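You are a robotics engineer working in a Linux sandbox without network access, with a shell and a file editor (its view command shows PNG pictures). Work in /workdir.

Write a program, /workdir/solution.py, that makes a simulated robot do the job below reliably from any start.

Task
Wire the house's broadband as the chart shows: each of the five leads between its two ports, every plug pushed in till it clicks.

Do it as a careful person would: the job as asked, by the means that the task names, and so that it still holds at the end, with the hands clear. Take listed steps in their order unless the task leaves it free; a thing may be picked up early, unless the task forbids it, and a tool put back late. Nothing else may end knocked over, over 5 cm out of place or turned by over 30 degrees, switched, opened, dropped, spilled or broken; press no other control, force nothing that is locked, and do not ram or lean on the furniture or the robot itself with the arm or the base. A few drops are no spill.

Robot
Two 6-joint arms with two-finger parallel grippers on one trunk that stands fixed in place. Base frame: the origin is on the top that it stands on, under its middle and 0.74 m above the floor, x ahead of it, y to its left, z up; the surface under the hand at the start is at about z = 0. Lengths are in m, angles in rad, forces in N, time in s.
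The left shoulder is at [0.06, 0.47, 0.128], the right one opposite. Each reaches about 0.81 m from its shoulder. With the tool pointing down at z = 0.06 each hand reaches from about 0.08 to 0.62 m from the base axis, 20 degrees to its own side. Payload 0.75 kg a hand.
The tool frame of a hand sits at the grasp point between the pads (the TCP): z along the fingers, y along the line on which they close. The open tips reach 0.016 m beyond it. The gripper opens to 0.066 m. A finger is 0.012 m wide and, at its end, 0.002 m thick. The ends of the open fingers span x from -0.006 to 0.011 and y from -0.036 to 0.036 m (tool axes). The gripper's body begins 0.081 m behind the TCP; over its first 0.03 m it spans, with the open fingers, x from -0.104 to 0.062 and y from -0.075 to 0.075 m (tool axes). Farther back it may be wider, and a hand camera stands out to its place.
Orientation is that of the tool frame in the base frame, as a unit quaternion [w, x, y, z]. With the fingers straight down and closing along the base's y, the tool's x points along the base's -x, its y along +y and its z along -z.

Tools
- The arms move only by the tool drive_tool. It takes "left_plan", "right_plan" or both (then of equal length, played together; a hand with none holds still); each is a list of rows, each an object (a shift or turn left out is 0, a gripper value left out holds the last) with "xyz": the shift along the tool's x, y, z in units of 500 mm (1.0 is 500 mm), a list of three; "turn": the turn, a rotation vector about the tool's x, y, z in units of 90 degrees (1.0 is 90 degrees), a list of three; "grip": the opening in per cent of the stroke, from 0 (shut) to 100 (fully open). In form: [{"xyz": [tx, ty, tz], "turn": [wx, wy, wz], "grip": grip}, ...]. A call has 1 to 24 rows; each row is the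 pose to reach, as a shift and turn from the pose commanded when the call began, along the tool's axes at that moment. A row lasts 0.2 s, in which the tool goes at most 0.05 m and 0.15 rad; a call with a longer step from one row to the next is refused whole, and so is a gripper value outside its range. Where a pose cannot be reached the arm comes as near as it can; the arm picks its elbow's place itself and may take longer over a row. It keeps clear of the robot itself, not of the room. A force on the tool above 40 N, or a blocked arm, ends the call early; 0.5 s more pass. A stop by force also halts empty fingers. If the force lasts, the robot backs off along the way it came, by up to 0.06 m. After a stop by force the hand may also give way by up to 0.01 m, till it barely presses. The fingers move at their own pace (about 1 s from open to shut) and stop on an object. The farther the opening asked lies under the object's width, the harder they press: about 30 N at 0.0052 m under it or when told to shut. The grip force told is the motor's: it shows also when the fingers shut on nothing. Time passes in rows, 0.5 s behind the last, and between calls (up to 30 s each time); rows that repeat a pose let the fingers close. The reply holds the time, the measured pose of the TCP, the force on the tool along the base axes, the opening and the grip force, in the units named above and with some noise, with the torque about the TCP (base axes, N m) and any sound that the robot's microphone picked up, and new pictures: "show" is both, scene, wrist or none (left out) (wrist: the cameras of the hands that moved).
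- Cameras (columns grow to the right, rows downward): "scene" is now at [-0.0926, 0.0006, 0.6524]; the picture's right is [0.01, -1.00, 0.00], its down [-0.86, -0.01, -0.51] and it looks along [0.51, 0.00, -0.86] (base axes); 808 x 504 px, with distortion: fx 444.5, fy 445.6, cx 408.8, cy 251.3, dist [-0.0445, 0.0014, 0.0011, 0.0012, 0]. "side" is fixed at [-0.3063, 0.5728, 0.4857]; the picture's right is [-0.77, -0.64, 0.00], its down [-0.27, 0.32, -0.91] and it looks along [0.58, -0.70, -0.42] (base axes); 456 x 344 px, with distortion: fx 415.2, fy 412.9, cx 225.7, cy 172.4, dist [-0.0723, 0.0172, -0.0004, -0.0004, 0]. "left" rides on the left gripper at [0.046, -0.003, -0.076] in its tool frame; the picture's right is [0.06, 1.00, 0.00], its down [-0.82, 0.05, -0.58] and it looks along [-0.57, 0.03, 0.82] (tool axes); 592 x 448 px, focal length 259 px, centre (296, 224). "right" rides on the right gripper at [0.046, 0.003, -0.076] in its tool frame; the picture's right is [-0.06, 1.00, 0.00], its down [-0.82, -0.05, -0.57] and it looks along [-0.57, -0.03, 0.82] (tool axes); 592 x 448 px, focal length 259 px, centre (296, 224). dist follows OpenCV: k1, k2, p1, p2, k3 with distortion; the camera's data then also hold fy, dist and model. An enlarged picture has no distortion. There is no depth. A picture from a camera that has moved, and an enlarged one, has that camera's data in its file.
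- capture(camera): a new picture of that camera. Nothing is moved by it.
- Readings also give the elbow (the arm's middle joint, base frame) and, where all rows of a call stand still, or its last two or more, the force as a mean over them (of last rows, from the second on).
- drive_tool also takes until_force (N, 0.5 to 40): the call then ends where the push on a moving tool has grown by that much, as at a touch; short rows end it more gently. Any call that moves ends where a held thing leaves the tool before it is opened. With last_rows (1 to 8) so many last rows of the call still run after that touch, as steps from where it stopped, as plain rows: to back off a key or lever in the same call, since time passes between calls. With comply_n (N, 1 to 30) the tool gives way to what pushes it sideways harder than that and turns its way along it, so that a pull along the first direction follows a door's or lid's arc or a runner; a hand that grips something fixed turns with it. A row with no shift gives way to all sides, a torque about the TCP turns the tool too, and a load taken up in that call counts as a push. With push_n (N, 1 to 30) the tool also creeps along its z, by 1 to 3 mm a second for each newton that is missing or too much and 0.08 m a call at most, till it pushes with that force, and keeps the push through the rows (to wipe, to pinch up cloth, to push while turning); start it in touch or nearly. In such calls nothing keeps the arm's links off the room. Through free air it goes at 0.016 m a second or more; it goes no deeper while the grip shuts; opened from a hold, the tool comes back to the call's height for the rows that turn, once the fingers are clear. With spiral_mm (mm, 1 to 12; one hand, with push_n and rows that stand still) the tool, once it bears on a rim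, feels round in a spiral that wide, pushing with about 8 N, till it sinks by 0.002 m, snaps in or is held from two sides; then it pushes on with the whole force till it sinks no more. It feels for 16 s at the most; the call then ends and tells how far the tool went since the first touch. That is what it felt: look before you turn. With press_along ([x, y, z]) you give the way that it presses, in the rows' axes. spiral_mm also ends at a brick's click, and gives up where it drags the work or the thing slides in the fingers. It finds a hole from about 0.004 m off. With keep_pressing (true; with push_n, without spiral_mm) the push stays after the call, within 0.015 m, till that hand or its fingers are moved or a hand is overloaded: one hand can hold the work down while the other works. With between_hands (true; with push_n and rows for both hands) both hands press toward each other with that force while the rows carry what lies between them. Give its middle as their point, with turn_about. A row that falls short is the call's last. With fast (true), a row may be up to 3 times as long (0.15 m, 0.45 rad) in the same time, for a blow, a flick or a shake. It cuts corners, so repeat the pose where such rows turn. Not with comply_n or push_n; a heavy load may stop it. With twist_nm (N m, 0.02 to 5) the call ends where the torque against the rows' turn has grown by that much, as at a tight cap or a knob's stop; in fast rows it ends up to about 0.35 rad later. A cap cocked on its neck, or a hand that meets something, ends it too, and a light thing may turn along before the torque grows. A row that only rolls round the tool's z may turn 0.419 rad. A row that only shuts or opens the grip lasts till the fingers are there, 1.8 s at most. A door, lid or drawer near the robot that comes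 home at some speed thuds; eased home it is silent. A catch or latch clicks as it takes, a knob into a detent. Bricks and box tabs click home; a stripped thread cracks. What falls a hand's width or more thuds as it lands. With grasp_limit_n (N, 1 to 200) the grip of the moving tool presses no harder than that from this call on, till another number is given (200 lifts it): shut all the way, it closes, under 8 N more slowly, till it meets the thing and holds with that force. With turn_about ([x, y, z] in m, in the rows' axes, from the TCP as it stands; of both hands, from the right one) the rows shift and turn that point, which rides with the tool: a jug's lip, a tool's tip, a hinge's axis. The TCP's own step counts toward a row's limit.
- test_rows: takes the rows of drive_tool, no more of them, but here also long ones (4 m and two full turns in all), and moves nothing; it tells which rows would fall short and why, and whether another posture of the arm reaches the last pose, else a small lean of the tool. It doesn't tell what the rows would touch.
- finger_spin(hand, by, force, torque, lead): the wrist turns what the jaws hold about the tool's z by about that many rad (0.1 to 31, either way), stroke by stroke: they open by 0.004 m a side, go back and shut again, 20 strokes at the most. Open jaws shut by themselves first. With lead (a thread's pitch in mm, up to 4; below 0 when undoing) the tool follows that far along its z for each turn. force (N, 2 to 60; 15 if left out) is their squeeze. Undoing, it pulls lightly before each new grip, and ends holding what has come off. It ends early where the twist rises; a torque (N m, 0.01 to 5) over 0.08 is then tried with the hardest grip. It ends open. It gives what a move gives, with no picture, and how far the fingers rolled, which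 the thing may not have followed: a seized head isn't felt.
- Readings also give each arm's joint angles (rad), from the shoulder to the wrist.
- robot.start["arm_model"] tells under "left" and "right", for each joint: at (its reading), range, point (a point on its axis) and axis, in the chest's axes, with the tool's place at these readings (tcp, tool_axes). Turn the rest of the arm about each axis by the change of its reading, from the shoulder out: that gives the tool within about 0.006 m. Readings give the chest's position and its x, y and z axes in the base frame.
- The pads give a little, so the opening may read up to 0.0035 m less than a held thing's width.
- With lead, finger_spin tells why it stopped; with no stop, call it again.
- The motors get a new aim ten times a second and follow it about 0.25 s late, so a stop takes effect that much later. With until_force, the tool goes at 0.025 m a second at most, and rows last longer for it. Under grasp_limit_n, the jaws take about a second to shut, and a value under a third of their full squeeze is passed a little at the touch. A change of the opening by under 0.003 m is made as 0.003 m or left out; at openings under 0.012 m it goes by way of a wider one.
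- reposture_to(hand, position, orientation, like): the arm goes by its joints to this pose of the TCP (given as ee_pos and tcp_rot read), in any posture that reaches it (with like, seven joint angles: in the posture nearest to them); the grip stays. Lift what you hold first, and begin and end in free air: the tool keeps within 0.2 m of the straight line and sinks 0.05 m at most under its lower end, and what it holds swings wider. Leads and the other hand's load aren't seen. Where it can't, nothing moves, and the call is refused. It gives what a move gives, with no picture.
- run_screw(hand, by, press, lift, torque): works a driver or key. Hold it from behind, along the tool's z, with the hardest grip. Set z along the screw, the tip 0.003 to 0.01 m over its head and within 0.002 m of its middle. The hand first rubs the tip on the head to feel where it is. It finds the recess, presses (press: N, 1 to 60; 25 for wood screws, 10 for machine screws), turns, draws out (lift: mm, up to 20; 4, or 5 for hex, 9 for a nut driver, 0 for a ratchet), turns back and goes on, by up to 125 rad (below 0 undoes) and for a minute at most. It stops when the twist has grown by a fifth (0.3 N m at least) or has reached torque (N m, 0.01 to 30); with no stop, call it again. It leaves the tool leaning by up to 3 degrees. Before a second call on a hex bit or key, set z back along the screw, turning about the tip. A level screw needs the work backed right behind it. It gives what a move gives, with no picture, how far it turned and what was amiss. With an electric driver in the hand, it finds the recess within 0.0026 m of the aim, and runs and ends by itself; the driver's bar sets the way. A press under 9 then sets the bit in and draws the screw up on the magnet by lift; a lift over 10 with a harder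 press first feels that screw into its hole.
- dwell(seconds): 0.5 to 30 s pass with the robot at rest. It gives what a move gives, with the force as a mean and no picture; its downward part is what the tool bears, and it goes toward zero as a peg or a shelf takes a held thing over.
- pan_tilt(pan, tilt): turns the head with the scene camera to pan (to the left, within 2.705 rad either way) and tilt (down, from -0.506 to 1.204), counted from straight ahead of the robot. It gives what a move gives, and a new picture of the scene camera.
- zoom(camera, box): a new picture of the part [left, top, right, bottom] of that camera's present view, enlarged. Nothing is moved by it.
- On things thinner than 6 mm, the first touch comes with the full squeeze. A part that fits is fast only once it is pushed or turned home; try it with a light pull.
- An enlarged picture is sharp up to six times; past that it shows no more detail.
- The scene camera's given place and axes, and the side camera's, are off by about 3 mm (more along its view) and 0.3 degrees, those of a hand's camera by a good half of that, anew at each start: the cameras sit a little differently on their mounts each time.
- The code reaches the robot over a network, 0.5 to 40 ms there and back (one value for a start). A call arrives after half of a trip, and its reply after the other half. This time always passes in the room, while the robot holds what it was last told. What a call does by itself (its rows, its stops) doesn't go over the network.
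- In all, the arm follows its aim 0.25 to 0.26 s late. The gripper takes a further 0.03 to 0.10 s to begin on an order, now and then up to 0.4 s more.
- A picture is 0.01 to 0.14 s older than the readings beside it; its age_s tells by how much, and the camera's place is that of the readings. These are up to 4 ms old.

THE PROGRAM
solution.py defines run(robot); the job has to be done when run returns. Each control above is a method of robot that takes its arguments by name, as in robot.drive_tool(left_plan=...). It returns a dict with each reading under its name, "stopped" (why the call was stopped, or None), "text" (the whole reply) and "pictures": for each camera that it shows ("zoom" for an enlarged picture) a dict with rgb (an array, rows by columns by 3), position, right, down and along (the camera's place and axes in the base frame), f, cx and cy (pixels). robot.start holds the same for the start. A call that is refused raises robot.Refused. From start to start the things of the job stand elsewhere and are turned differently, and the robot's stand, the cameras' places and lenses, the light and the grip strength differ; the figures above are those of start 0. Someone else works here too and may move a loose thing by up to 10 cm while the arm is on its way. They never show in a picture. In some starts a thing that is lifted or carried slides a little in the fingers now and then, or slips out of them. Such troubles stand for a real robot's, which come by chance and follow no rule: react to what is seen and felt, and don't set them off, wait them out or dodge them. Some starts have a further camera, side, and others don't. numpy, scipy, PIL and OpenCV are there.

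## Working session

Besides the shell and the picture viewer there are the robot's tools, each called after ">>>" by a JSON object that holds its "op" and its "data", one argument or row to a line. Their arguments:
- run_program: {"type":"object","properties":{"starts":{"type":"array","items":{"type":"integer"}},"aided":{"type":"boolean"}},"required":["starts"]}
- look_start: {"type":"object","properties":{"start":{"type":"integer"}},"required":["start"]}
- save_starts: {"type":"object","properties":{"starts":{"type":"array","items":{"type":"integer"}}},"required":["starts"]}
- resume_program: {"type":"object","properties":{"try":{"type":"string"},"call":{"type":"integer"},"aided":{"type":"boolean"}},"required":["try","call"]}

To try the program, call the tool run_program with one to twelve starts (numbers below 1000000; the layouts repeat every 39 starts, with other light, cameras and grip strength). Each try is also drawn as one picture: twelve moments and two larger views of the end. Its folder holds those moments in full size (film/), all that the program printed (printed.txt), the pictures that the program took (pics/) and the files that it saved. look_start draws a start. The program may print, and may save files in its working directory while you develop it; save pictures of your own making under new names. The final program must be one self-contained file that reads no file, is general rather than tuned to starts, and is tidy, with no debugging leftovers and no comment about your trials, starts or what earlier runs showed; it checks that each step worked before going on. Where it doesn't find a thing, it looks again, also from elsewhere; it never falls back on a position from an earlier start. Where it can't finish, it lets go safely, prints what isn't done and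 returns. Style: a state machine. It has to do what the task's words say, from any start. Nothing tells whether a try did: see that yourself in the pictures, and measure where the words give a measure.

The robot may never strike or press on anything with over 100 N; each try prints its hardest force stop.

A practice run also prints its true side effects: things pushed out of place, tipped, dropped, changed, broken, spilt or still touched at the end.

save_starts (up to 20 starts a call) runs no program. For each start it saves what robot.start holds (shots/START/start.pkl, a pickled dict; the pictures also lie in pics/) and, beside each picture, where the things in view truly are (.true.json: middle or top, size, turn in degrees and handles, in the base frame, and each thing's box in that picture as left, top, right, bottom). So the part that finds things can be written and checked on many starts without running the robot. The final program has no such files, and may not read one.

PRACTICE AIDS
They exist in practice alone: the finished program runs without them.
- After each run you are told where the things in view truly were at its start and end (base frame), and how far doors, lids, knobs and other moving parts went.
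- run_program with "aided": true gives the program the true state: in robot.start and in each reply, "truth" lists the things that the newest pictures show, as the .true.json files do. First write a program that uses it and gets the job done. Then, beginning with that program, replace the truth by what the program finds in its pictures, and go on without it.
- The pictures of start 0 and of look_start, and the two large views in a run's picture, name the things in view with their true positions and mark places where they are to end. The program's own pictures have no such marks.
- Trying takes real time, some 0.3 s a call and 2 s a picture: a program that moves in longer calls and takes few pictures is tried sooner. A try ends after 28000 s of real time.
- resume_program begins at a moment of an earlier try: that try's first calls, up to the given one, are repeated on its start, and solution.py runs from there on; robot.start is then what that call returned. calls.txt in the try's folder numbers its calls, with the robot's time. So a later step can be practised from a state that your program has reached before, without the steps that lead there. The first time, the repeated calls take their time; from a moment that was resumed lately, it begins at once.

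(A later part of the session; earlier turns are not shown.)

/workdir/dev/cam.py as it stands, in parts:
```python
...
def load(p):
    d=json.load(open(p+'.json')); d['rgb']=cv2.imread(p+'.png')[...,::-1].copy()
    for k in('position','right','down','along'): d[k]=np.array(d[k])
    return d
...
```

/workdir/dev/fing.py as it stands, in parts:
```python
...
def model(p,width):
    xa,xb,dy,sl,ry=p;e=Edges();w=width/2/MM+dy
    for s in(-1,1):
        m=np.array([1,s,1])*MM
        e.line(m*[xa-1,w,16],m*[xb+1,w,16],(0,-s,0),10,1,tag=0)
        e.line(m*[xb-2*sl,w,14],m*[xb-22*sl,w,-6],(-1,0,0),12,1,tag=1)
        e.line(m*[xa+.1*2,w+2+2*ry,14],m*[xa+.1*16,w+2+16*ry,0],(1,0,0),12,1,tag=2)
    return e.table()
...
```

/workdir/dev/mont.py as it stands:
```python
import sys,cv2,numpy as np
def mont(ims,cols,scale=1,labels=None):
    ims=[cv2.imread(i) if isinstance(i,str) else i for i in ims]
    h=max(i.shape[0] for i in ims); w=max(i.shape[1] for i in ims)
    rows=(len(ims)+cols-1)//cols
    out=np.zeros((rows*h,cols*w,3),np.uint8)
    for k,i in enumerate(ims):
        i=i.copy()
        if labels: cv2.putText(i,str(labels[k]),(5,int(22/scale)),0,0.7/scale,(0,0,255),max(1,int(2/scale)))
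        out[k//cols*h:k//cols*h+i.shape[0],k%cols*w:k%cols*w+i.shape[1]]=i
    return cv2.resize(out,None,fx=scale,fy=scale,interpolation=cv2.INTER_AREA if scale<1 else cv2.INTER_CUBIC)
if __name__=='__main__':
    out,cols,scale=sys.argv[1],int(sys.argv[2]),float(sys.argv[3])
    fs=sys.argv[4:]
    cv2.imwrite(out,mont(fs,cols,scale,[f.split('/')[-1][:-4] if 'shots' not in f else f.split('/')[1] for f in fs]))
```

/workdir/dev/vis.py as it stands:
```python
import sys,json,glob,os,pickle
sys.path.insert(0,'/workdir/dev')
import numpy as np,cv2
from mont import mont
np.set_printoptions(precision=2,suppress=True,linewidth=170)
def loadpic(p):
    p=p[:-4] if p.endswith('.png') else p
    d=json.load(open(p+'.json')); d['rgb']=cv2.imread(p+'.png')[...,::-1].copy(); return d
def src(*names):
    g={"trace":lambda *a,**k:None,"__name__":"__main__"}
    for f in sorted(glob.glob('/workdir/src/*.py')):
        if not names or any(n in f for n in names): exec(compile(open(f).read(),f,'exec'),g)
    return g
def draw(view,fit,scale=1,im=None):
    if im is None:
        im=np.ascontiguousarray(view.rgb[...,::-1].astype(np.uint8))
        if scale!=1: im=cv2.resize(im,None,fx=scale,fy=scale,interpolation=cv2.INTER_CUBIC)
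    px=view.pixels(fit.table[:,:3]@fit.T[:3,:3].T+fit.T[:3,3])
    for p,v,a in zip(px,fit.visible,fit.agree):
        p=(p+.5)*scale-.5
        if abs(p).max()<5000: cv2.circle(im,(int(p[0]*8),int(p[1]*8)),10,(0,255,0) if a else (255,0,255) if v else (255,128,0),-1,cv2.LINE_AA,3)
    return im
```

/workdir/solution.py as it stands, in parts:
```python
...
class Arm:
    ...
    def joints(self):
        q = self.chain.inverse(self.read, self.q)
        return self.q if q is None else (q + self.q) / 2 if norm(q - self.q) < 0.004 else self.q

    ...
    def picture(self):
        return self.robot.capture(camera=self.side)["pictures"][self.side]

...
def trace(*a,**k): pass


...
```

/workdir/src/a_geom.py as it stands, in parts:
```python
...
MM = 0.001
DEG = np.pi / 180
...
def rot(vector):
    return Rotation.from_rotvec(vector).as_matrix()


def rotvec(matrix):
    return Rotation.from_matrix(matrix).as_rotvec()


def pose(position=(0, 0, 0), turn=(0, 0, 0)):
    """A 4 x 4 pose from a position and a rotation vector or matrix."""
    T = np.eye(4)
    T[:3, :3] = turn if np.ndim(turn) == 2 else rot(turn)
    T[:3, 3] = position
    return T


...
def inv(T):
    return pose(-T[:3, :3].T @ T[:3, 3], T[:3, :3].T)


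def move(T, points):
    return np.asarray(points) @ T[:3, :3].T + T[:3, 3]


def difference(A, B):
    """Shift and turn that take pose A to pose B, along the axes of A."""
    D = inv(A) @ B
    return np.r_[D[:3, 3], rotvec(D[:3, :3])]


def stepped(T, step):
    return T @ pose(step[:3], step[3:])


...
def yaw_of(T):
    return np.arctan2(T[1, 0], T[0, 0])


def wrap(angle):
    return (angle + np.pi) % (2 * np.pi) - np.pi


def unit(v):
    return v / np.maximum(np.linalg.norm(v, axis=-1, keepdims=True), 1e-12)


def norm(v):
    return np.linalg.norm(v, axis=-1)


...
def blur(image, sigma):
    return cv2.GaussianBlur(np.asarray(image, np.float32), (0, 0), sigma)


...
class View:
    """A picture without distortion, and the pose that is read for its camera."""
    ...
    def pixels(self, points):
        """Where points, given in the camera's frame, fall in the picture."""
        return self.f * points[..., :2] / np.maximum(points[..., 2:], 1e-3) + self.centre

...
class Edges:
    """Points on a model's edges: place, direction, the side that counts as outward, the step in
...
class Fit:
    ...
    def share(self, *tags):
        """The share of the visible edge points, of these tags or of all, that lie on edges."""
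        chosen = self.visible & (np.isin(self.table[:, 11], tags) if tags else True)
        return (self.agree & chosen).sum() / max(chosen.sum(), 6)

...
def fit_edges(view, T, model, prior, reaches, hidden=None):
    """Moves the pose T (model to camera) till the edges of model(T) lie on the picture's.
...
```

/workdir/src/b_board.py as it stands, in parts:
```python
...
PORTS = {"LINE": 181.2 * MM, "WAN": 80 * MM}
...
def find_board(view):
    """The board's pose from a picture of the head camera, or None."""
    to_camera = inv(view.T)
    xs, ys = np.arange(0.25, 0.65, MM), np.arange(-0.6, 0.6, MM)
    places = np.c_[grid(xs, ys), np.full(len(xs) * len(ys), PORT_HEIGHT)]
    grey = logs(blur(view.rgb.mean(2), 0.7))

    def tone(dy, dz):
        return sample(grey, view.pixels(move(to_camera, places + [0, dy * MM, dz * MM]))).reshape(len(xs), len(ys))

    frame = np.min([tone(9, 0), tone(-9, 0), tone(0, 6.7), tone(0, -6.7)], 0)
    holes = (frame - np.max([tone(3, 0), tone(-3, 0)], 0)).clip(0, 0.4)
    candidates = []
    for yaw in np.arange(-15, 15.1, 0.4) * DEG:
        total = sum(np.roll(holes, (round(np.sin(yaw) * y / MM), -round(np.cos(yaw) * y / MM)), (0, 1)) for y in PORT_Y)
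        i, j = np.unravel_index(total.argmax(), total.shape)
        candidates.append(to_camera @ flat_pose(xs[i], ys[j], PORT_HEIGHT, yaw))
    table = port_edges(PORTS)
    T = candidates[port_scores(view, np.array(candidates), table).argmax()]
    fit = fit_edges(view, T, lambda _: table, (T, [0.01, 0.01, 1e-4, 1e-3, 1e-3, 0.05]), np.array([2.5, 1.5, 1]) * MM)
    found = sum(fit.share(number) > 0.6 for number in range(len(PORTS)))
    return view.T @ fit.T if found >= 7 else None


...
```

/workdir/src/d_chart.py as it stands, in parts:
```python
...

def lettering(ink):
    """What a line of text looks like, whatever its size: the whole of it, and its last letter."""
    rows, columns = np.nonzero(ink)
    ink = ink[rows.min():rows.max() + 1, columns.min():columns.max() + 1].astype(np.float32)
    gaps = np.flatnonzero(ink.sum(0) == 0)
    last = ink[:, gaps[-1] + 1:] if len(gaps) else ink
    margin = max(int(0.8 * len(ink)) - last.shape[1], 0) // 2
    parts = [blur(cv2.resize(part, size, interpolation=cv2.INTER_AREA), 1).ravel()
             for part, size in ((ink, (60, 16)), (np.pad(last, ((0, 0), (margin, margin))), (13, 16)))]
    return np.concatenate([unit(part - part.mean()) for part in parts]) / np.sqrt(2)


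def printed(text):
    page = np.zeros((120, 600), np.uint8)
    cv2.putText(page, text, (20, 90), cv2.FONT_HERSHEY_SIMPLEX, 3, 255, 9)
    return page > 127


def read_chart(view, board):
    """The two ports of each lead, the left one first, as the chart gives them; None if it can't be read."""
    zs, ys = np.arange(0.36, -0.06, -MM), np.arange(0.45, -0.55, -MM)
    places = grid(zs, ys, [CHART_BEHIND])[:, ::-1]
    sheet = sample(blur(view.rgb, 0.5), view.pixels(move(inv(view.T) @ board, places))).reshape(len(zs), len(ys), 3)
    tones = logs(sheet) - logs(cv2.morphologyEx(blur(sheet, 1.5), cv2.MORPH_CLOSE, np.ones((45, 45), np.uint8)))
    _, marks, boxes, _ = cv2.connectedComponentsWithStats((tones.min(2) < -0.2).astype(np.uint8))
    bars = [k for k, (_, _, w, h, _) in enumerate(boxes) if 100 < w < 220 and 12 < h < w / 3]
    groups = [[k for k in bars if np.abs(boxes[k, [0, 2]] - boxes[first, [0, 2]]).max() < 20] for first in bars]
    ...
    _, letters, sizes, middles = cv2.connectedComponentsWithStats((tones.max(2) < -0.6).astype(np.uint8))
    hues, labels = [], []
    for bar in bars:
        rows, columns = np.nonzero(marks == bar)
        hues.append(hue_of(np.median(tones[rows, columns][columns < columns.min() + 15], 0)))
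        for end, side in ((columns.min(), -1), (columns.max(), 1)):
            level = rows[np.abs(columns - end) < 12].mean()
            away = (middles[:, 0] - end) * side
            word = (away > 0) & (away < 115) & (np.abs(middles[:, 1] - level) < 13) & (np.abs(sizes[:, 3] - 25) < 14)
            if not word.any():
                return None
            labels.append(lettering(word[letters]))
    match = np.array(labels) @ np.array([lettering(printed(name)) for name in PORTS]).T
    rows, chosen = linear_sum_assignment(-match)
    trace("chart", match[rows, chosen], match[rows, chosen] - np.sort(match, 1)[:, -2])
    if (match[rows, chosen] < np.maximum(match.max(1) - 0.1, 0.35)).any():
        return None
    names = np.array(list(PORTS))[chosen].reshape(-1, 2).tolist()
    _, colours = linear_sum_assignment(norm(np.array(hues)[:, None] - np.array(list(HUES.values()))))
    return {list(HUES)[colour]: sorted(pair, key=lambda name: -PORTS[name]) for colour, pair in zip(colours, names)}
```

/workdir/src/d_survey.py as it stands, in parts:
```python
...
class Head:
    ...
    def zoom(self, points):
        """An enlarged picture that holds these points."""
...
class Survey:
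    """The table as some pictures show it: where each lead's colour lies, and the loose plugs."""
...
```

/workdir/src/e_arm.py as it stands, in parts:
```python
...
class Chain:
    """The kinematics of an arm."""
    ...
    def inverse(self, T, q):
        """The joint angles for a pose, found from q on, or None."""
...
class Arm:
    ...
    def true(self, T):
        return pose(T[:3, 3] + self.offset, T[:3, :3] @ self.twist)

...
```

```bash
cd /workdir && ls runs/012_start1/pics | grep png | tr '\n' ' '; ls shots/1 shots/1/pics | tr '\n' ' '; cat > dev/ts.py <<'E'
from vis import *
import time
G=src();G['trace']=print;globals().update(G)
for run in sorted(glob.glob('/workdir/runs/012_*')):
    n=int(run.split('start')[1]);Z=[View(loadpic(p)) for p in sorted(glob.glob(run+'/pics/*zoom.png'))]
    B=find_board(Z[0]);print('==',n,None if B is None else B[:3,3]*1000)
    if B is None: continue
    print(read_chart(Z[1],B))
    t0=time.time();S=Survey(Z[2:4],B);t0=time.time()-t0
    tr={}
    for f in glob.glob(f'/workdir/shots/{n}/**/*.true.json',recursive=True):
        d=json.load(open(f));d=d['things'] if isinstance(d,dict) else d
        for t in d:
            if 'plug' in t['name']: tr[tuple(t['centre'])]=t
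    out=[]
    for c,ps in S.plugs.items():
        for p in ps:
            m=move(p.T,[-.0105,0,0]);cand=[t for t in tr.values() if t['name'].startswith(c)]
            t=min(cand,key=lambda t:norm(m-t['centre'])) if cand else None
            out.append('%s %.2f (%d,%d,%d)'%(c[:3],p.score,*((m-t['centre'])[:2]*1000),wrap(yaw_of(p.T)-(t['yaw']+90)*DEG)/DEG) if t else c+'?')
    print(round(t0,1),' | '.join(out))
E
cd dev; python3 ts.py
```

```text
000_left.png 000_right.png 000_scene.png 000_side.png 003_scene.png 004_zoom.png 005_zoom.png 006_zoom.png 007_zoom.png 008_zoom.png 010_zoom.png 013_zoom.png 015_zoom.png shots/1: pics start.pkl  shots/1/pics: 000_left.json 000_left.png 000_left.true.json 000_right.json 000_right.png 000_right.true.json 000_scene.json 000_scene.png 000_scene.true.json 000_side.json 000_side.png 000_side.true.json == 1 [488.16 103.38  55.03]
chart [ 0.83  0.82  0.58  0.44  0.4   0.66  0.55 -0.16  0.64 -0.16] [ 0.69  0.91  0.03  0.02 -0.08  0.22  0.03 -0.16  0.   -0.12]
None
3.1 gre 0.95 (5,1,0) | gre 0.94 (4,1,0) | gre 0.63 (-397,-314,-72) | gre 0.60 (-393,-332,-84) | blu 0.94 (2,0,1) | blu 0.94 (2,0,0) | gre 0.95 (4,0,0) | gre 0.95 (4,0,0) | yel 0.88 (4,-1,0) | yel 0.86 (3,-1,0) | red 0.95 (3,0,-2) | red 0.93 (4,0,-2)
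== 10 [432.23  55.68  54.96]
chart [ 0.85  0.85  0.58  0.5   0.36 -0.01  0.58 -0.11  0.67 -0.15] [ 0.64  0.93  0.02  0.09 -0.11 -0.04  0.02 -0.06  0.02 -0.11]
None
3.1 gre 0.96 (-1,1,2) | gre 0.96 (-1,1,2) | gre 0.65 (-238,-216,99) | gre 0.64 (-235,-201,108) | blu 0.95 (-2,2,0) | blu 0.95 (-2,1,0) | gre 0.95 (-2,1,0) | gre 0.95 (-1,1,0) | yel 0.90 (-1,1,-1) | yel 0.88 (-1,1,-1) | red 0.95 (-2,2,0) | red 0.95 (-2,2,0)
== 3 [484.25 105.19  55.04]
chart [ 0.83  0.86  0.54  0.57  0.43 -0.14  0.59 -0.16  0.66 -0.07] [ 0.66  0.95  0.03  0.12 -0.03 -0.07  0.03 -0.11  0.02  0.  ]
None
3.5 gre 0.95 (0,2,0) | gre 0.95 (0,2,0) | gre 0.59 (-352,-316,86) | blu 0.95 (-1,0,-1) | blu 0.95 (-1,1,-1) | gre 0.95 (0,1,-1) | gre 0.94 (0,2,-1) | yel 0.90 (0,0,-1) | yel 0.89 (0,0,-1) | red 0.95 (0,0,0) | red 0.94 (0,0,0)
== 4 [429.     5.51  54.96]
chart [ 0.88  0.82  0.58  0.44  0.37  0.61  0.6  -0.08  0.65 -0.17] [ 0.68  0.9   0.03  0.01 -0.05  0.14  0.01 -0.04  0.   -0.1 ]
None
3.1 gre 0.95 (-5,0,0) | gre 0.95 (-4,0,0) | gre 0.65 (-229,-174,-62) | gre 0.65 (-229,-202,85) | blu 0.97 (-4,2,0) | blu 0.95 (-4,1,0) | gre 0.94 (-4,1,0) | gre 0.93 (-6,1,0) | yel 0.88 (-5,1,-2) | yel 0.84 (-5,1,0) | red 0.94 (-4,1,-2) | red 0.94 (-4,1,0)
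== 5 [381.12  50.98  54.98]
chart [ 0.85  0.85  0.57  0.41  0.34  0.64  0.59 -0.16  0.66 -0.11] [ 0.66  0.91  0.01  0.   -0.11  0.18  0.05 -0.13  0.   -0.03]
None
3.0 gre 0.96 (-2,-5,1) | gre 0.95 (-3,-5,1) | gre 0.63 (-243,-165,83) | blu 0.94 (0,-3,0) | blu 0.94 (-1,-2,0) | gre 0.94 (-2,-5,0) | gre 0.94 (-1,-4,0) | yel 0.85 (0,-3,0) | yel 0.84 (0,-3,0) | red 0.95 (-1,-4,0) | red 0.92 (0,-4,2)
== 7 None
== 8 [483.02   8.72  54.97]
chart [ 0.86  0.87  0.53  0.48  0.41  0.59  0.56  0.6   0.61 -0.1 ] [ 0.63  0.95  0.    0.09 -0.01  0.17  0.03  0.05  0.   -0.04]
None
3.1 gre 0.95 (-1,5,0) | gre 0.94 (0,5,0) | gre 0.63 (-342,-200,71) | blu 0.94 (-2,3,0) | blu 0.94 (-2,4,0) | gre 0.93 (0,5,0) | gre 0.92 (-1,4,0) | yel 0.80 (-1,5,0) | yel 0.79 (-1,4,0) | red 0.94 (-1,4,0) | red 0.93 (-1,4,0)
== 9 [383.98  55.98  54.98]
chart [ 0.83  0.86  0.53  0.49  0.45  0.69  0.54 -0.2   0.66 -0.09] [ 0.64  0.93  0.01  0.08  0.    0.22  0.04 -0.19  0.   -0.03]
None
2.8 gre 0.96 (0,0,1) | gre 0.96 (1,1,0) | gre 0.56 (241,-435,24) | gre 0.55 (-139,-150,-66) | blu 0.96 (1,2,0) | blu 0.95 (0,3,0) | gre 0.97 (1,2,0) | gre 0.95 (0,1,2) | yel 0.87 (0,4,-3) | yel 0.86 (0,4,0) | red 1.00 (0,2,1) | red 0.97 (1,1,1)
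```

View /workdir/runs/012_start7/pics/004_zoom.png

```text
The path /workdir/runs/012_start7/pics/004_zoom.png does not exist. Please provide a valid path.
```

```bash
cd /workdir && ls runs/012_start7/pics | grep png; cat > dev/tc.py <<'E'
from vis import *
G=src();globals().update(G)
run='/workdir/runs/012_start1';Z=[View(loadpic(p)) for p in sorted(glob.glob(run+'/pics/*zoom.png'))]
B=find_board(Z[0]);ims=[]
old=G['lettering']
def L(ink):
    r,c=np.nonzero(ink);x=ink[r.min():r.max()+1,c.min():c.max()+1].astype(np.uint8)*255
    ims.append(cv2.copyMakeBorder(cv2.resize(x,(150,44),interpolation=cv2.INTER_AREA),4,4,4,4,cv2.BORDER_CONSTANT,value=90));return old(ink)
G['lettering']=L
G['read_chart'](Z[1],B)
a=np.vstack([np.hstack(ims[:10]),np.hstack(ims[10:20])])
b=cv2.imread(sorted(glob.glob('/workdir/runs/012_start7/pics/*zoom.png'))[0]);b2=Z[1].rgb[...,::-1].astype(np.uint8)
a=cv2.cvtColor(cv2.resize(a,(1616,104)),cv2.COLOR_GRAY2BGR)
cv2.imwrite('v/a.png',np.vstack([a,np.hstack([b,b2])]))
E
cd dev; python3 tc.py && echo ok
```

```text
000_left.png
000_right.png
000_scene.png
000_side.png
004_scene.png
005_zoom.png
ok
```

View /workdir/dev/v/a.png

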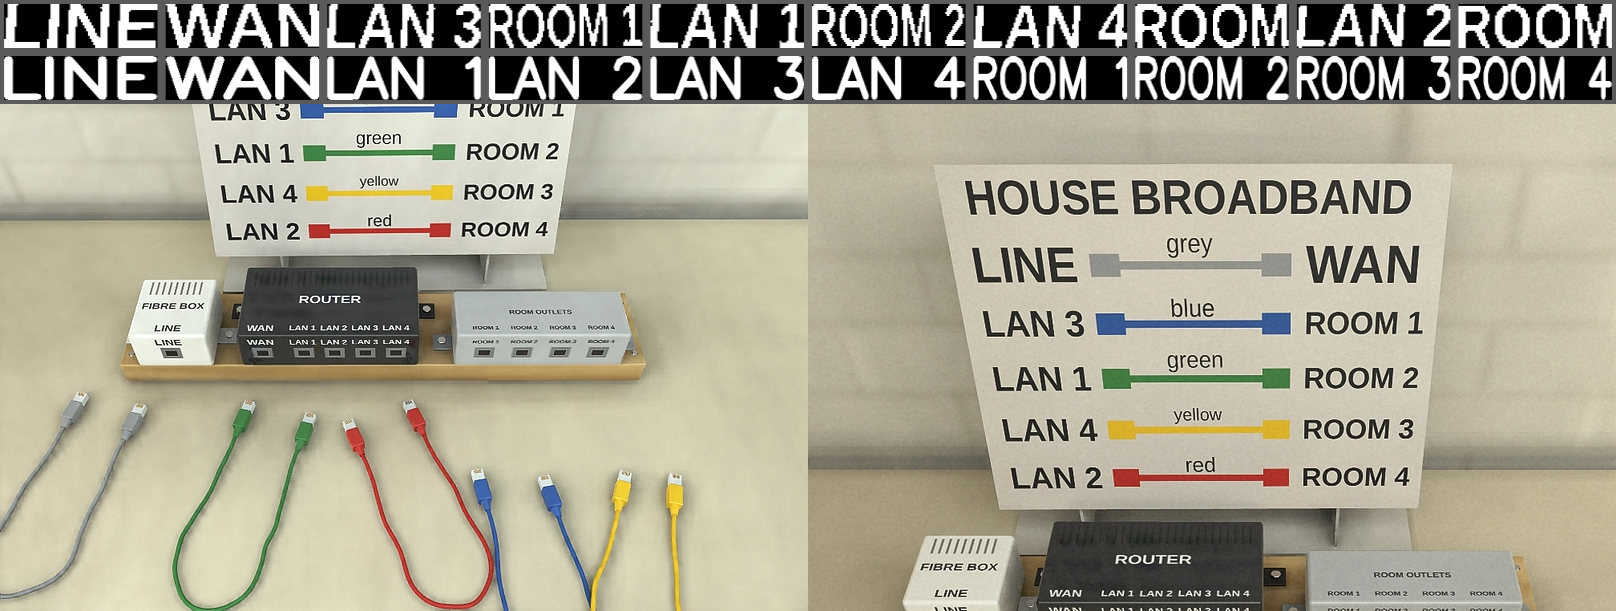

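```bash
cd /workdir && python3 - <<'E'
s=open('src/d_chart.py').read()
a=s.index("def lettering");b=s.index("def read_chart")
s=s[:a]+'''def outline(ink, width):
    """What some writing looks like, whatever its size."""
    rows, columns = np.nonzero(ink)
    ink = ink[rows.min():rows.max() + 1, columns.min():columns.max() + 1].astype(np.float32)
    small = blur(cv2.resize(ink, (width, 18), interpolation=cv2.INTER_AREA), 1).ravel()
    return unit(small - small.mean())


def text_match(ink, text):
    """How much this writing looks like the text: up to 1."""
    matches = []
    for font in (cv2.FONT_HERSHEY_SIMPLEX, cv2.FONT_HERSHEY_COMPLEX):
        page = cv2.putText(np.zeros((120, 400), np.uint8), text, (20, 90), font, 3, 255, 9)
        matches.append(outline(ink, 13 * len(text)) @ outline(page > 127, 13 * len(text)))
    return max(matches)


def name_matches(ink):
    """How much a label looks like each port's name."""
    columns = np.flatnonzero(ink.any(0))
    widest = np.diff(columns).argmax()
    spaced = np.diff(columns)[widest] > 0.28 * ink.any(1).sum()
    parts = np.hsplit(ink, [columns[widest] + 1]) if spaced else [ink]
    return [np.mean([text_match(*pair) for pair in zip(parts, name.split())]) if len(parts) == len(name.split()) else 0
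            for name in PORTS]


'''+s[b:]
s=s.replace("labels.append(lettering(word[letters]))","labels.append(name_matches(word[letters]))").replace("match = np.array(labels) @ np.array([lettering(printed(name)) for name in PORTS]).T","match = np.array(labels)").replace("(away < 115)","(away < 135)")
open('src/d_chart.py','w').write(s)
E
cat > dev/tc.py <<'E'
from vis import *
G=src();G['trace']=print;globals().update(G)
for run in sorted(glob.glob('/workdir/runs/012_*')):
    Z=[View(loadpic(p)) for p in sorted(glob.glob(run+'/pics/*zoom.png'))]
    old=G['fit_edges']
    def fe(v,T,*a):
        f=old(v,T,*a)
        if len(Z)==1: print((v.T@T)[:3,3],yaw_of(v.T@T)/DEG,(v.T@f.T)[:3,3],[round(f.share(k),2) for k in range(10)])
        return f
    G['fit_edges']=fe
    B=find_board(Z[0]);G['fit_edges']=old
    if len(Z)>1: print(read_chart(Z[1],B))
E
cd dev; python3 tc.py
```

```text
chart [0.78 0.75 0.83 0.92 0.87 0.91 0.74 0.88 0.89 0.85] [0.78 0.65 0.12 0.25 0.17 0.23 0.14 0.16 0.28 0.25]
{'grey': ['LINE', 'WAN'], 'blue': ['LAN 3', 'ROOM 1'], 'green': ['LAN 1', 'ROOM 2'], 'yellow': ['LAN 4', 'ROOM 3'], 'red': ['LAN 2', 'ROOM 4']}
chart [0.81 0.79 0.84 0.9  0.9  0.86 0.78 0.85 0.89 0.83] [0.81 0.71 0.12 0.23 0.2  0.2  0.21 0.16 0.26 0.25]
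{'grey': ['LINE', 'WAN'], 'blue': ['LAN 3', 'ROOM 1'], 'green': ['LAN 1', 'ROOM 2'], 'yellow': ['LAN 4', 'ROOM 3'], 'red': ['LAN 2', 'ROOM 4']}
chart [0.77 0.82 0.8  0.93 0.86 0.93 0.8  0.89 0.87 0.85] [0.77 0.77 0.12 0.22 0.13 0.26 0.27 0.15 0.27 0.22]
{'grey': ['LINE', 'WAN'], 'blue': ['LAN 3', 'ROOM 1'], 'green': ['LAN 1', 'ROOM 2'], 'yellow': ['LAN 4', 'ROOM 3'], 'red': ['LAN 2', 'ROOM 4']}
chart [0.85 0.77 0.86 0.9  0.89 0.91 0.79 0.86 0.92 0.82] [0.85 0.68 0.12 0.25 0.24 0.22 0.18 0.12 0.28 0.27]
{'grey': ['LINE', 'WAN'], 'blue': ['LAN 3', 'ROOM 1'], 'green': ['LAN 1', 'ROOM 2'], 'yellow': ['LAN 4', 'ROOM 3'], 'red': ['LAN 2', 'ROOM 4']}
chart [0.8  0.81 0.81 0.89 0.88 0.89 0.72 0.8  0.84 0.81] [0.8  0.71 0.12 0.2  0.2  0.23 0.02 0.14 0.26 0.2 ]
{'grey': ['LINE', 'WAN'], 'blue': ['LAN 3', 'ROOM 1'], 'green': ['LAN 1', 'ROOM 2'], 'yellow': ['LAN 4', 'ROOM 3'], 'red': ['LAN 2', 'ROOM 4']}
[0.43 0.06 0.05] 0.6000000000000123 [0.43 0.05 0.05] [np.float64(0.54), np.float64(0.78), np.float64(1.0), np.float64(1.0), np.float64(1.0), np.float64(1.0), np.float64(0.61), np.float64(0.56), np.float64(0.54), np.float64(0.54)]
chart [0.83 0.83 0.83 0.89 0.88 0.88 0.75 0.84 0.86 0.8 ] [0.83 0.75 0.1  0.25 0.22 0.19 0.1  0.15 0.21 0.19]
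{'grey': ['LINE', 'WAN'], 'blue': ['LAN 3', 'ROOM 1'], 'green': ['LAN 1', 'ROOM 2'], 'yellow': ['LAN 4', 'ROOM 3'], 'red': ['LAN 2', 'ROOM 4']}
chart [0.78 0.82 0.84 0.92 0.85 0.94 0.76 0.86 0.88 0.82] [0.78 0.75 0.12 0.26 0.17 0.27 0.15 0.12 0.26 0.24]
{'grey': ['LINE', 'WAN'], 'blue': ['LAN 3', 'ROOM 1'], 'green': ['LAN 1', 'ROOM 2'], 'yellow': ['LAN 4', 'ROOM 3'], 'red': ['LAN 2', 'ROOM 4']}
```

```bash
cd /workdir && python3 - <<'E'
s=open('src/b_board.py').read()
s=s.replace('''    found = sum(fit.share(number) > 0.6 for number in range(len(PORTS)))
    return view.T @ fit.T if found >= 7 else None''','''    found = sum(fit.share(number) > 0.4 for number in range(len(PORTS)))
    return view.T @ fit.T if found >= 9 and fit.share() > 0.6 else None''')
open('src/b_board.py','w').write(s)
E
cat > dev/an5.py <<'E'
from vis import *
globals().update(src())
REC,ch=pickle.load(open(sys.argv[1]+'/rec.pkl','rb'))
C={}
for s in ch: C[s]=Chain.__new__(Chain);C[s].__dict__.update(ch[s])
prev={}
for i,r in enumerate(REC[:78]):
    c=C[r['side']];q=c.inverse(r['read'],r['q']);a=c.inverse(r['aim'],r['q'])
    if r['side'] in prev and not r['stop'] and norm(r['F'])<9:
        t=(q-prev[r['side']])*1000;l=(a-q)*1000
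        if (2<i<21 or 32<i<49): print(i,r['side'][0],' '.join('%5.0f:%-4.0f'%(x,y) for x,y in zip(t,l)),' q',q)
    prev[r['side']]=q
print(C['left'].limits)
E
cd dev; python3 an5.py ../runs/010_start0
```

```text
3 r    50:6      -67:-9      37:6        5:-8      50:2       19:12    q [ 0.89  0.01  2.1  -0.47  0.8   1.17]
4 r   319:9      -62:3      333:-2    -260:11      59:7      862:-14   q [ 1.2  -0.05  2.43 -0.73  0.86  2.03]
5 r    52:4       37:-5       6:5      -15:11     -11:0       52:-12   q [ 1.26 -0.02  2.44 -0.75  0.85  2.09]
6 r     4:6       -2:-4       6:-1       9:15       6:7       -5:-17   q [ 1.26 -0.02  2.45 -0.74  0.86  2.08]
7 r    10:3        1:-5      -1:0      -15:3        4:3       19:-8    q [ 1.27 -0.02  2.45 -0.75  0.86  2.1 ]
8 r   -10:-0      28:7        5:7      -20:7      -39:-8      27:-7    q [ 1.26  0.01  2.45 -0.77  0.82  2.13]
9 r    -3:3        9:9        2:5        8:13      -1:-6     -11:-8    q [ 1.26  0.02  2.45 -0.76  0.82  2.12]
10 r     1:3        1:9        0:5        5:15      -0:-9      -3:-11   q [ 1.26  0.02  2.45 -0.76  0.82  2.11]
11 r     1:2        1:7       -1:6        0:15      -0:-8      -2:-9    q [ 1.26  0.02  2.45 -0.76  0.82  2.11]
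12 r     0:-0    -165:-7     -74:-3     119:4      197:-5    -199:-2    q [ 1.26 -0.14  2.38 -0.64  1.02  1.91]
13 r  -471:0      214:7     -229:-1      -7:-6    -366:-13   -658:10    q [ 0.79  0.07  2.15 -0.65  0.65  1.25]
14 r    -2:2       19:9       -1:-0     -65:-9     -46:0       59:9     q [ 0.79  0.09  2.15 -0.71  0.61  1.31]
15 r     0:2        2:10       1:-1     -18:5        8:10      18:-6    q [ 0.79  0.09  2.15 -0.73  0.61  1.33]
16 r     0:2        6:3       -0:-1      14:7       10:6      -14:-9    q [ 0.79  0.1   2.15 -0.71  0.62  1.32]
17 r   -38:-2      -1:4       -0:-1      10:-3     -57:-9     -38:2     q [ 0.75  0.1   2.15 -0.7   0.57  1.28]
18 r    -0:-1      -1:5        1:-2      -3:-3     -10:-9       1:1     q [ 0.75  0.1   2.15 -0.71  0.56  1.28]
19 r     0:-2       1:3       -1:-0      -2:-1      -5:-4      -7:-5    q [ 0.75  0.1   2.15 -0.71  0.55  1.27]
20 r    -3:-3      -1:4        1:-2       2:7       -2:-2       2:-7    q [ 0.75  0.1   2.15 -0.71  0.55  1.28]
33 l  -557:-1    -455:22     896:5      442:-12   -834:-16  -1305:6     q [ 0.59  0.08  2.24  0.01  0.29 -0.07]
34 l    -2:15       1:5       57:5       22:-80    -43:-14     -7:78    q [ 0.58  0.08  2.29  0.03  0.25 -0.08]
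35 l    14:8       -0:13       1:4      -52:-43     -9:-8      50:34    q [ 0.6   0.08  2.3  -0.03  0.24 -0.02]
36 l     1:7        7:14       3:1       -3:-60     -5:-3       2:50    q [ 0.6   0.09  2.3  -0.03  0.23 -0.02]
37 l    -3:3       20:12       4:7       18:-55    -32:-12    -15:53    q [ 0.6   0.11  2.3  -0.01  0.2  -0.04]
38 l    -2:4       15:11       3:4      -28:-50    -10:-2      26:46    q [ 0.59  0.12  2.31 -0.04  0.19 -0.01]
39 l   -16:20      -1:12       0:4       46:-97     -0:-1     -55:101   q [ 0.58  0.12  2.31  0.01  0.19 -0.07]
40 l    -2:2     -148:-4     -55:-15     17:-21    222:-0     -11:15    q [ 0.58 -0.03  2.25  0.02  0.41 -0.08]
41 l   334:1      191:15    -230:-21   -685:3      305:3     1387:-9    q [ 0.91  0.16  2.02 -0.66  0.72  1.31]
42 l   -36:5       55:10     -62:-17     22:-2      -8:11     -41:-6    q [ 0.87  0.22  1.96 -0.64  0.71  1.27]
43 l    15:6        2:8       -5:-12    -21:-4      16:10      20:-0    q [ 0.89  0.22  1.95 -0.66  0.73  1.29]
44 l     1:5        2:6       -5:-7      18:-10     12:4      -18:8     q [ 0.89  0.22  1.95 -0.64  0.74  1.27]
45 l    -1:6       10:13      -2:-16    -58:-10     -1:4       52:2     q [ 0.89  0.23  1.95 -0.7   0.74  1.32]
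46 l     2:4        5:15      -1:-22     -7:-3      -1:5        1:-8    q [ 0.89  0.24  1.95 -0.71  0.74  1.32]
47 l     1:4        2:12      -7:-17     -3:-1       1:3       -6:-10   q [ 0.89  0.24  1.94 -0.71  0.74  1.32]
48 l    -0:4       -0:13      -1:-16     10:4        1:9       -4:-6    q [ 0.89  0.24  1.94 -0.7   0.74  1.31]
[[-3.05  3.05]
 [-1.82  1.22]
 [ 0.03  3.11]
 [-3.05  3.05]
 [-1.83  2.2 ]
 [-3.05  3.05]]
```

```bash
cd /workdir && cat > src/e_arm.py <<'E'


# ------------------------------------------------------------------- the arms

JOINTS = [0, 1, 3, 4, 5, 6]                                   # the six that move, of the seven that are read
STIFFNESS = np.array([43, 330, 330, 55, 140, 9])              # N m / rad
FRICTION = np.array([[-2.5, -12, -10, -4, -5, -4],            # how far a joint's aim leads it as it turns back,
                     [2.5, 8, 7, 4, 5, 4]]) * 1e-3            # and as it turns on (rad)
WAIST_LEAD = 0.15                                             # beyond this lead the arm would count as blocked
OPEN = 0.066
FINGER_TIP = np.array([[8.5, 0, 16], [-1.5, 0, 16]]) * MM     # the corners of a finger's end, tool frame


class Trouble(Exception):
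    """A step did not work."""


def tool_turn(lean):
    """The tool's axes with the fingers down and leaning forward by this angle."""
    return rot((0, -lean, 0)) @ np.diag([-1.0, 1.0, -1.0])


def above(T, height):
    return pose((0, 0, height)) @ T


def finger_edges(width):
    """The outline of the fingers' ends, as the hand's camera sees it."""
    edges, y = Edges(), width / 2 / MM + 0.15
    for s in (-1, 1):
        scale = np.array([1, s, 1]) * MM
        edges.line(scale * [7.5, y, 16], scale * [-0.5, y, 16], (0, -s, 0), 10, 1)
        edges.line(scale * [-1.8, y, 14], scale * [-5.25, y, -6], (-1, 0, 0), 12, 1)
        edges.line(scale * [8.7, y + 3.6, 14], scale * [10.1, y + 14.8, 0], (1, 0, 0), 12, 1)
    return edges.table()


class Chain:
    """The kinematics of an arm."""

    def __init__(self, model, chest):
        self.at = np.array(model["at"])[JOINTS]
        self.limits = np.array(model["range"])[JOINTS]
        self.points = move(chest, np.array(model["point"])[JOINTS])
        self.axes = unit(np.array(model["axis"])[JOINTS]) @ chest[:3, :3].T
        self.tool = chest @ pose(model["tcp"], rotvec(np.array(model["tool_axes"]).T))
        self.wrist = move(inv(self.tool), self.points[4])
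        self.span = norm(np.diff(self.points[[1, 2, 4]], axis=0)).sum()

    def forward(self, q):
        """The tool's pose and its Jacobian, in the base's axes."""
        T, axes, points = np.eye(4), [], []
        for turn, axis, point in zip(rot(self.axes * (q - self.at)[:, None]), self.axes, self.points):
            axes.append(T[:3, :3] @ axis)
            points.append(move(T, point))
            T = T @ pose(point - turn @ point, turn)
        T = T @ self.tool
        return T, np.c_[np.cross(axes, T[:3, 3] - np.array(points)), axes].T

    def inverse(self, T, q):
        """The joint angles for a pose, found from q on, or None."""
        for _ in range(40):
            now, J = self.forward(q)
            error = np.r_[T[:3, 3] - now[:3, 3], rotvec(T[:3, :3] @ now[:3, :3].T)]
            if norm(error) < 1e-5:
                return q
            step = np.linalg.solve(J.T @ J + 1e-4 * np.eye(6), J.T @ error)
            q = (q + step * min(1, 0.4 / norm(step))).clip(*self.limits.T)
        return None

    def ease(self, T):
        """From 0 to 1: how far a pose lies from a stretched arm, a straight wrist, the joints' ends and the mast."""
        wrist = move(T, self.wrist)
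        stretch = (self.span - norm(wrist - self.points[1]) - 0.006) / 0.03
        mast = (norm(wrist[:2] - [-0.06, 0]) - 0.15) / 0.04
        if min(stretch, mast) <= 0:
            return 0.0
        q = self.inverse(T, self.at)
        if q is None:
            return 0.0
        ends = (np.abs(q[:, None] - self.limits).min() - 0.08) / 0.2
        return float(np.clip(min(stretch, mast, ends, (q[4] - 0.08) / 0.3), 0, 1))


class Arm:
    """One arm. Poses passed in and out are true ones: the readings, corrected by what the hand's camera has seen."""

    def __init__(self, robot, side):
        self.robot, self.side = robot, side
        self.sign = 1 if side == "left" else -1
        start = robot.start
        self.chain = Chain(start["arm_model"][side], pose(start["chest position"], np.array(start["chest axes"]).T))
        self.offset, self.twist = np.zeros(3), np.eye(3)
        self.note(start)
        self.aim, self.friction = self.read, FRICTION.copy()
        self.wide = View(start["pictures"][side])
        self.mount = self.camera = inv(self.read) @ self.wide.T
        self.white = None

    def note(self, reply):
        side = self.side
        w, x, y, z = reply[side + "_tcp_rot"]
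        self.reply = reply
        self.read = pose(reply[side + "_ee_pos"], Rotation.from_quat([x, y, z, w]).as_matrix())
        self.force = np.array(reply[side + "_wrist_force"], float)
        self.width = reply[side + "_gripper_width"]
        self.q = np.array(reply[side + "_joint angles"])[JOINTS]
        q = self.chain.inverse(self.read, self.q)
        if q is not None and norm(q - self.q) < 0.004:
            self.q = (q + self.q) / 2

    def true(self, T):
        return pose(T[:3, 3] + self.offset, T[:3, :3] @ self.twist)

    def as_read(self, T):
        return pose(T[:3, 3] - self.offset, T[:3, :3] @ self.twist.T)

    @property
    def tool(self):
        return self.true(self.read)

    def correct(self, view, truly):
        """Takes note that the camera truly was at this pose when it took the picture."""
        read, tool = self.as_read(view.T @ inv(self.camera)), truly @ inv(self.camera)
        self.offset, self.twist = tool[:3, 3] - read[:3, 3], read[:3, :3].T @ tool[:3, :3]

    def ease(self, *poses):
        return min(self.chain.ease(self.as_read(T)) for T in poses)

    def drive(self, aims, opening=None, **options):
        """Sends the motors through these aims (as read), a row each. Tells why it was stopped, if it was."""
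        for first in range(0, len(aims), 24):
            part = aims[first:first + 24]
            rows = []
            for aim in part:
                step = difference(self.aim, aim)
                rows.append({"xyz": (step[:3] / 0.5).tolist(), "turn": (step[3:] / (np.pi / 2)).tolist()})
                if opening is not None:
                    rows[-1]["grip"] = float(np.clip(100 * opening / OPEN, 0, 100))
            self.note(self.robot.drive_tool(**{self.side + "_plan": rows}, **options))
            stopped = self.reply["stopped"]
            if stopped:
                way = [stepped(a, t * difference(a, b)) for a, b in zip([self.aim] + part, part)
                       for t in np.linspace(0, 1, 21)]
                self.aim = self.read if "now the measured one" in stopped else min(
                    way, key=lambda T: norm(difference(T, self.read) * [1, 1, 1, 0.1, 0.1, 0.1]))
                trace("stopped", stopped)
                return stopped
            self.aim = part[-1]
        return None

    def line(self, start, end, pace):
        step = difference(start, end)
        rows = int(max(1, np.ceil(norm(step[:3]) / pace), np.ceil(norm(step[3:]) / min(0.13, 6 * pace))))
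        return [stepped(start, step * k / rows) for k in range(1, rows + 1)]

    def go(self, *targets, pace=0.035, opening=None, **options):
        """Moves in straight lines through the targets."""
        aims = [self.aim]
        for target in targets:
            aims += self.line(aims[-1], self.as_read(target), pace)
        self.friction = FRICTION.copy()
        return self.drive(aims[1:] + aims[-1:], opening, **options)

    def grip(self, opening):
        self.drive([self.aim], opening)

    def jacobian(self, held):
        """How a frame held in the tool moves, along its own axes, with each joint."""
        J, here = self.chain.forward(self.q)[1], self.tool @ held
        lever = here[:3, 3] - self.tool[:3, 3]
        return np.r_[here[:3, :3].T @ (J[:3] + np.cross(J[3:].T, lever).T), here[:3, :3].T @ J[3:]]

    def lead(self):
        """How far the joints' aims lie beyond the joints."""
        aim = self.chain.inverse(self.chain.forward(self.q)[0] @ inv(self.read) @ self.aim, self.q)
        return np.zeros(6) if aim is None else aim - self.q

    def drive_lead(self, lead, pace=0.008, **options):
        """Puts the joints' aims this far beyond where the joints are."""
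        aim = self.read @ inv(self.chain.forward(self.q)[0]) @ self.chain.forward(self.q + lead)[0]
        return self.drive(self.line(self.aim, aim, pace) + [aim], **options)

    def nudge(self, held, target, allowance, **options):
        """One move against the joints' friction that brings a frame held in the tool toward the target.
        allowance is the error that matters along and about each of that frame's axes."""
        allowance = np.array(allowance, float)
        J, wanted = self.jacobian(held) / allowance[:, None], difference(self.tool @ held, target) / allowance
        q, lead, choices = self.q, self.lead(), []
        for moving in itertools.product((False, True), repeat=6):
            used, turn = J[:, list(moving)], np.zeros(6)
            turn[list(moving)] = np.linalg.solve(used.T @ used + 600 * np.eye(sum(moving)), used.T @ wanted)
            slack = np.where(turn > 0, (self.friction[1] - lead).clip(min=0), (self.friction[0] - lead).clip(max=0)) * moving
            doubt = (1e-3 + 0.25 * np.abs(slack)) * moving
            choices.append((norm(J @ turn - wanted) ** 2 + norm(norm(J.T) * doubt) ** 2, turn, slack))
        _, turn, slack = min(choices, key=lambda choice: choice[0])
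        stopped = self.drive_lead(lead + turn + slack, **options)
        trace("nudge", turn, slack, lead, self.q - q, self.lead(), difference(target, self.tool @ held))
        if not stopped:
            lead = self.lead()
            for j in np.flatnonzero((self.q - q) * np.sign(turn) > 1.2e-3):
                way = int(turn[j] > 0)
                self.friction[:, j] += (lead[j] - self.friction[way, j]) * np.where(np.arange(2) == way, 1, 0.5)
        return stopped

    def settle(self, held, target, allowance, tries):
        """Nudges till the held frame is within the allowance of the target; tells whether it got there."""
        for left in range(tries, -1, -1):
            if (np.abs(difference(self.tool @ held, target)) <= allowance).all():
                return True
            if left == 0 or self.nudge(held, target, allowance):
                return False

    def press(self, held, force):
        """Leads the joints so that a held frame pushes along its x with this force, and hardly sideways."""
        J = self.jacobian(held)
        way = np.linalg.solve(J.T @ J + 1e-4 * np.eye(6), J[0])
        friction = np.where(way > 0, FRICTION[1], FRICTION[0])
        wrench = np.array([force, 0, 0, 0, 0, 0], float)
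        excess = J[0, 0] * force - np.clip(J[0, 0] * force, *(np.array([-1, 1]) * WAIST_LEAD * STIFFNESS[0]))
        wrench[1] = -excess / J[1, 0] if excess else 0
        wrench *= min(1, 33 / norm(wrench))
        return self.drive_lead(J.T @ wrench / STIFFNESS + friction)

    def relax(self):
        """Takes the push off."""
        return self.drive_lead(FRICTION.mean(0), 0.015)

    def park(self):
        """Goes up and aside, out of the head camera's view of the table."""
        place = pose((0.24, self.sign * 0.45, 0.22), tool_turn(0))
        self.go(above(self.tool, max(0.13 - self.tool[2, 3], 0)), place)
        self.grip(OPEN)

    def look(self, at, zoom):
        """A picture of the hand's camera, enlarged about a point, with the mask of what the fingers hide."""
        size = np.array([self.wide.width, self.wide.height])
        half = size / (2 * zoom)
        middle = self.wide.pixels(move(inv(self.tool @ self.camera), at)).clip(half, size - half)
        box = np.r_[middle - half, middle + half].round().astype(int).tolist()
        view = View(self.robot.zoom(camera=self.side, box=box)["pictures"]["zoom"])
        view.T = self.true(view.T @ inv(self.mount)) @ self.camera
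        hidden = np.zeros((view.height, view.width), np.uint8)
        inner = max(self.width, 0.014) / 2 / MM - 0.3
        finger = np.array([[9, inner, 16.3], [-1.8, inner, 16.3], [-16.5, inner, -70], [-16.5, inner + 200, -70],
                           [15, inner + 47, -40]]) * MM
        for s in (-1, 1):
            corners = view.pixels(move(inv(self.camera), finger * [1, s, 1]))
            cv2.fillPoly(hidden, [corners.round().astype(np.int32)], 1)
        return view, hidden.astype(np.float32)

    def find_fingers(self):
        """Finds how the camera sits on the hand, from where it sees the open fingers; tells whether it could."""
        view, _ = self.look(move(self.tool, FINGER_TIP[1]), 1.8)
        table, given = finger_edges(self.width), inv(self.mount)
        fit = fit_edges(view, given, lambda _: table, (given, np.full(6, 0.003)), np.array([7, 5, 3, 2, 1.5, 1]) * MM)
        trace("fingers", self.side, fit.share(), difference(given, fit.T), view=view, fits=[fit])
        if fit.share() > 0.75:
            self.camera = inv(fit.T)
        return fit.share() > 0.75
E
cat > dev/cl.py <<'E'
from vis import *
globals().update(src())
from scipy.sparse.csgraph import dijkstra
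from scipy.sparse import coo_matrix
for n in(1,3,4,9):
    Z=[View(loadpic(p)) for p in sorted(glob.glob(f'/workdir/runs/012_start{n}/pics/*zoom.png'))]
    B=find_board(Z[0]);S=Survey(Z[2:4],B);o=[]
    for c in('green','red','blue','yellow'):
        m=ndimage.binary_closing(S.maps[c]>.5,iterations=3);P=np.argwhere(m);
        from scipy.spatial import cKDTree
        t=cKDTree(P);D=t.sparse_distance_matrix(t,4.2,output_type='coo_matrix')
        e=[t.query((move(p.T,[-.034,0,0])[:2]-[S.xs[0],S.ys[0]])/MM)[1] for p in S.plugs[c][:2]]
        o.append(round(dijkstra(D.tocsr(),indices=e[0])[e[1]]))
    print(o,B[:3,3])
st=pickle.load(open('/workdir/shots/0/start.pkl','rb'));c=Chain(st['arm_model']['left'],pose(st['chest position']));print(c.points,c.wrist,c.span,c.at)
E
cd dev; python3 cl.py 2>&1 | tail -14
```

```text
Traceback (most recent call last):
  File "/workdir/dev/cl.py", line 13, in <module>
    o.append(round(dijkstra(D.tocsr(),indices=e[0])[e[1]]))
             ~~~~~^^^^^^^^^^^^^^^^^^^^^^^^^^^^^^^^^^^^^^^^
OverflowError: cannot convert float infinity to integer
```

```bash
cd /workdir && ls src dev && sed -i 's/o.append(round(dijkstra(D.tocsr(),indices=e\[0\])\[e\[1\]\]))/o.append(float(np.round(dijkstra(D.tocsr(),indices=e[0])[e[1]])))/' dev/cl.py && cd dev && python3 cl.py 2>&1 | tail -14
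```

```text
dev:
an1.py
an2.py
an3.py
an4.py
an5.py
build.py
cal.pkl
cam.py
cl.py
col.py
fing.py
geo1.py
geo2.py
geo3.py
geo4.py
kin.py
lib0.py
mont.py
t1.py
t2.py
t3.py
tb.py
tc.py
th.py
ts.py
v
vis.py
x0.py

src:
a_geom.py
b_board.py
c_plug.py
d_chart.py
d_survey.py
e_arm.py
[420.0, inf, 418.0, 418.0] [0.49 0.1  0.06]
[421.0, 421.0, inf, 422.0] [0.48 0.11 0.06]
[416.0, 417.0, inf, 417.0] [0.43 0.01 0.05]
[inf, 417.0, 415.0, 418.0] [0.38 0.06 0.05]
[[0.06 0.47 0.08]
 [0.06 0.47 0.13]
 [0.15 0.31 0.37]
 [0.24 0.14 0.44]
 [0.28 0.06 0.48]
 [0.28 0.06 0.37]] [-0.   0.  -0.2] 0.6058017555970814 [ 1.07  0.45  0.75 -0.    1.96  1.07]
```

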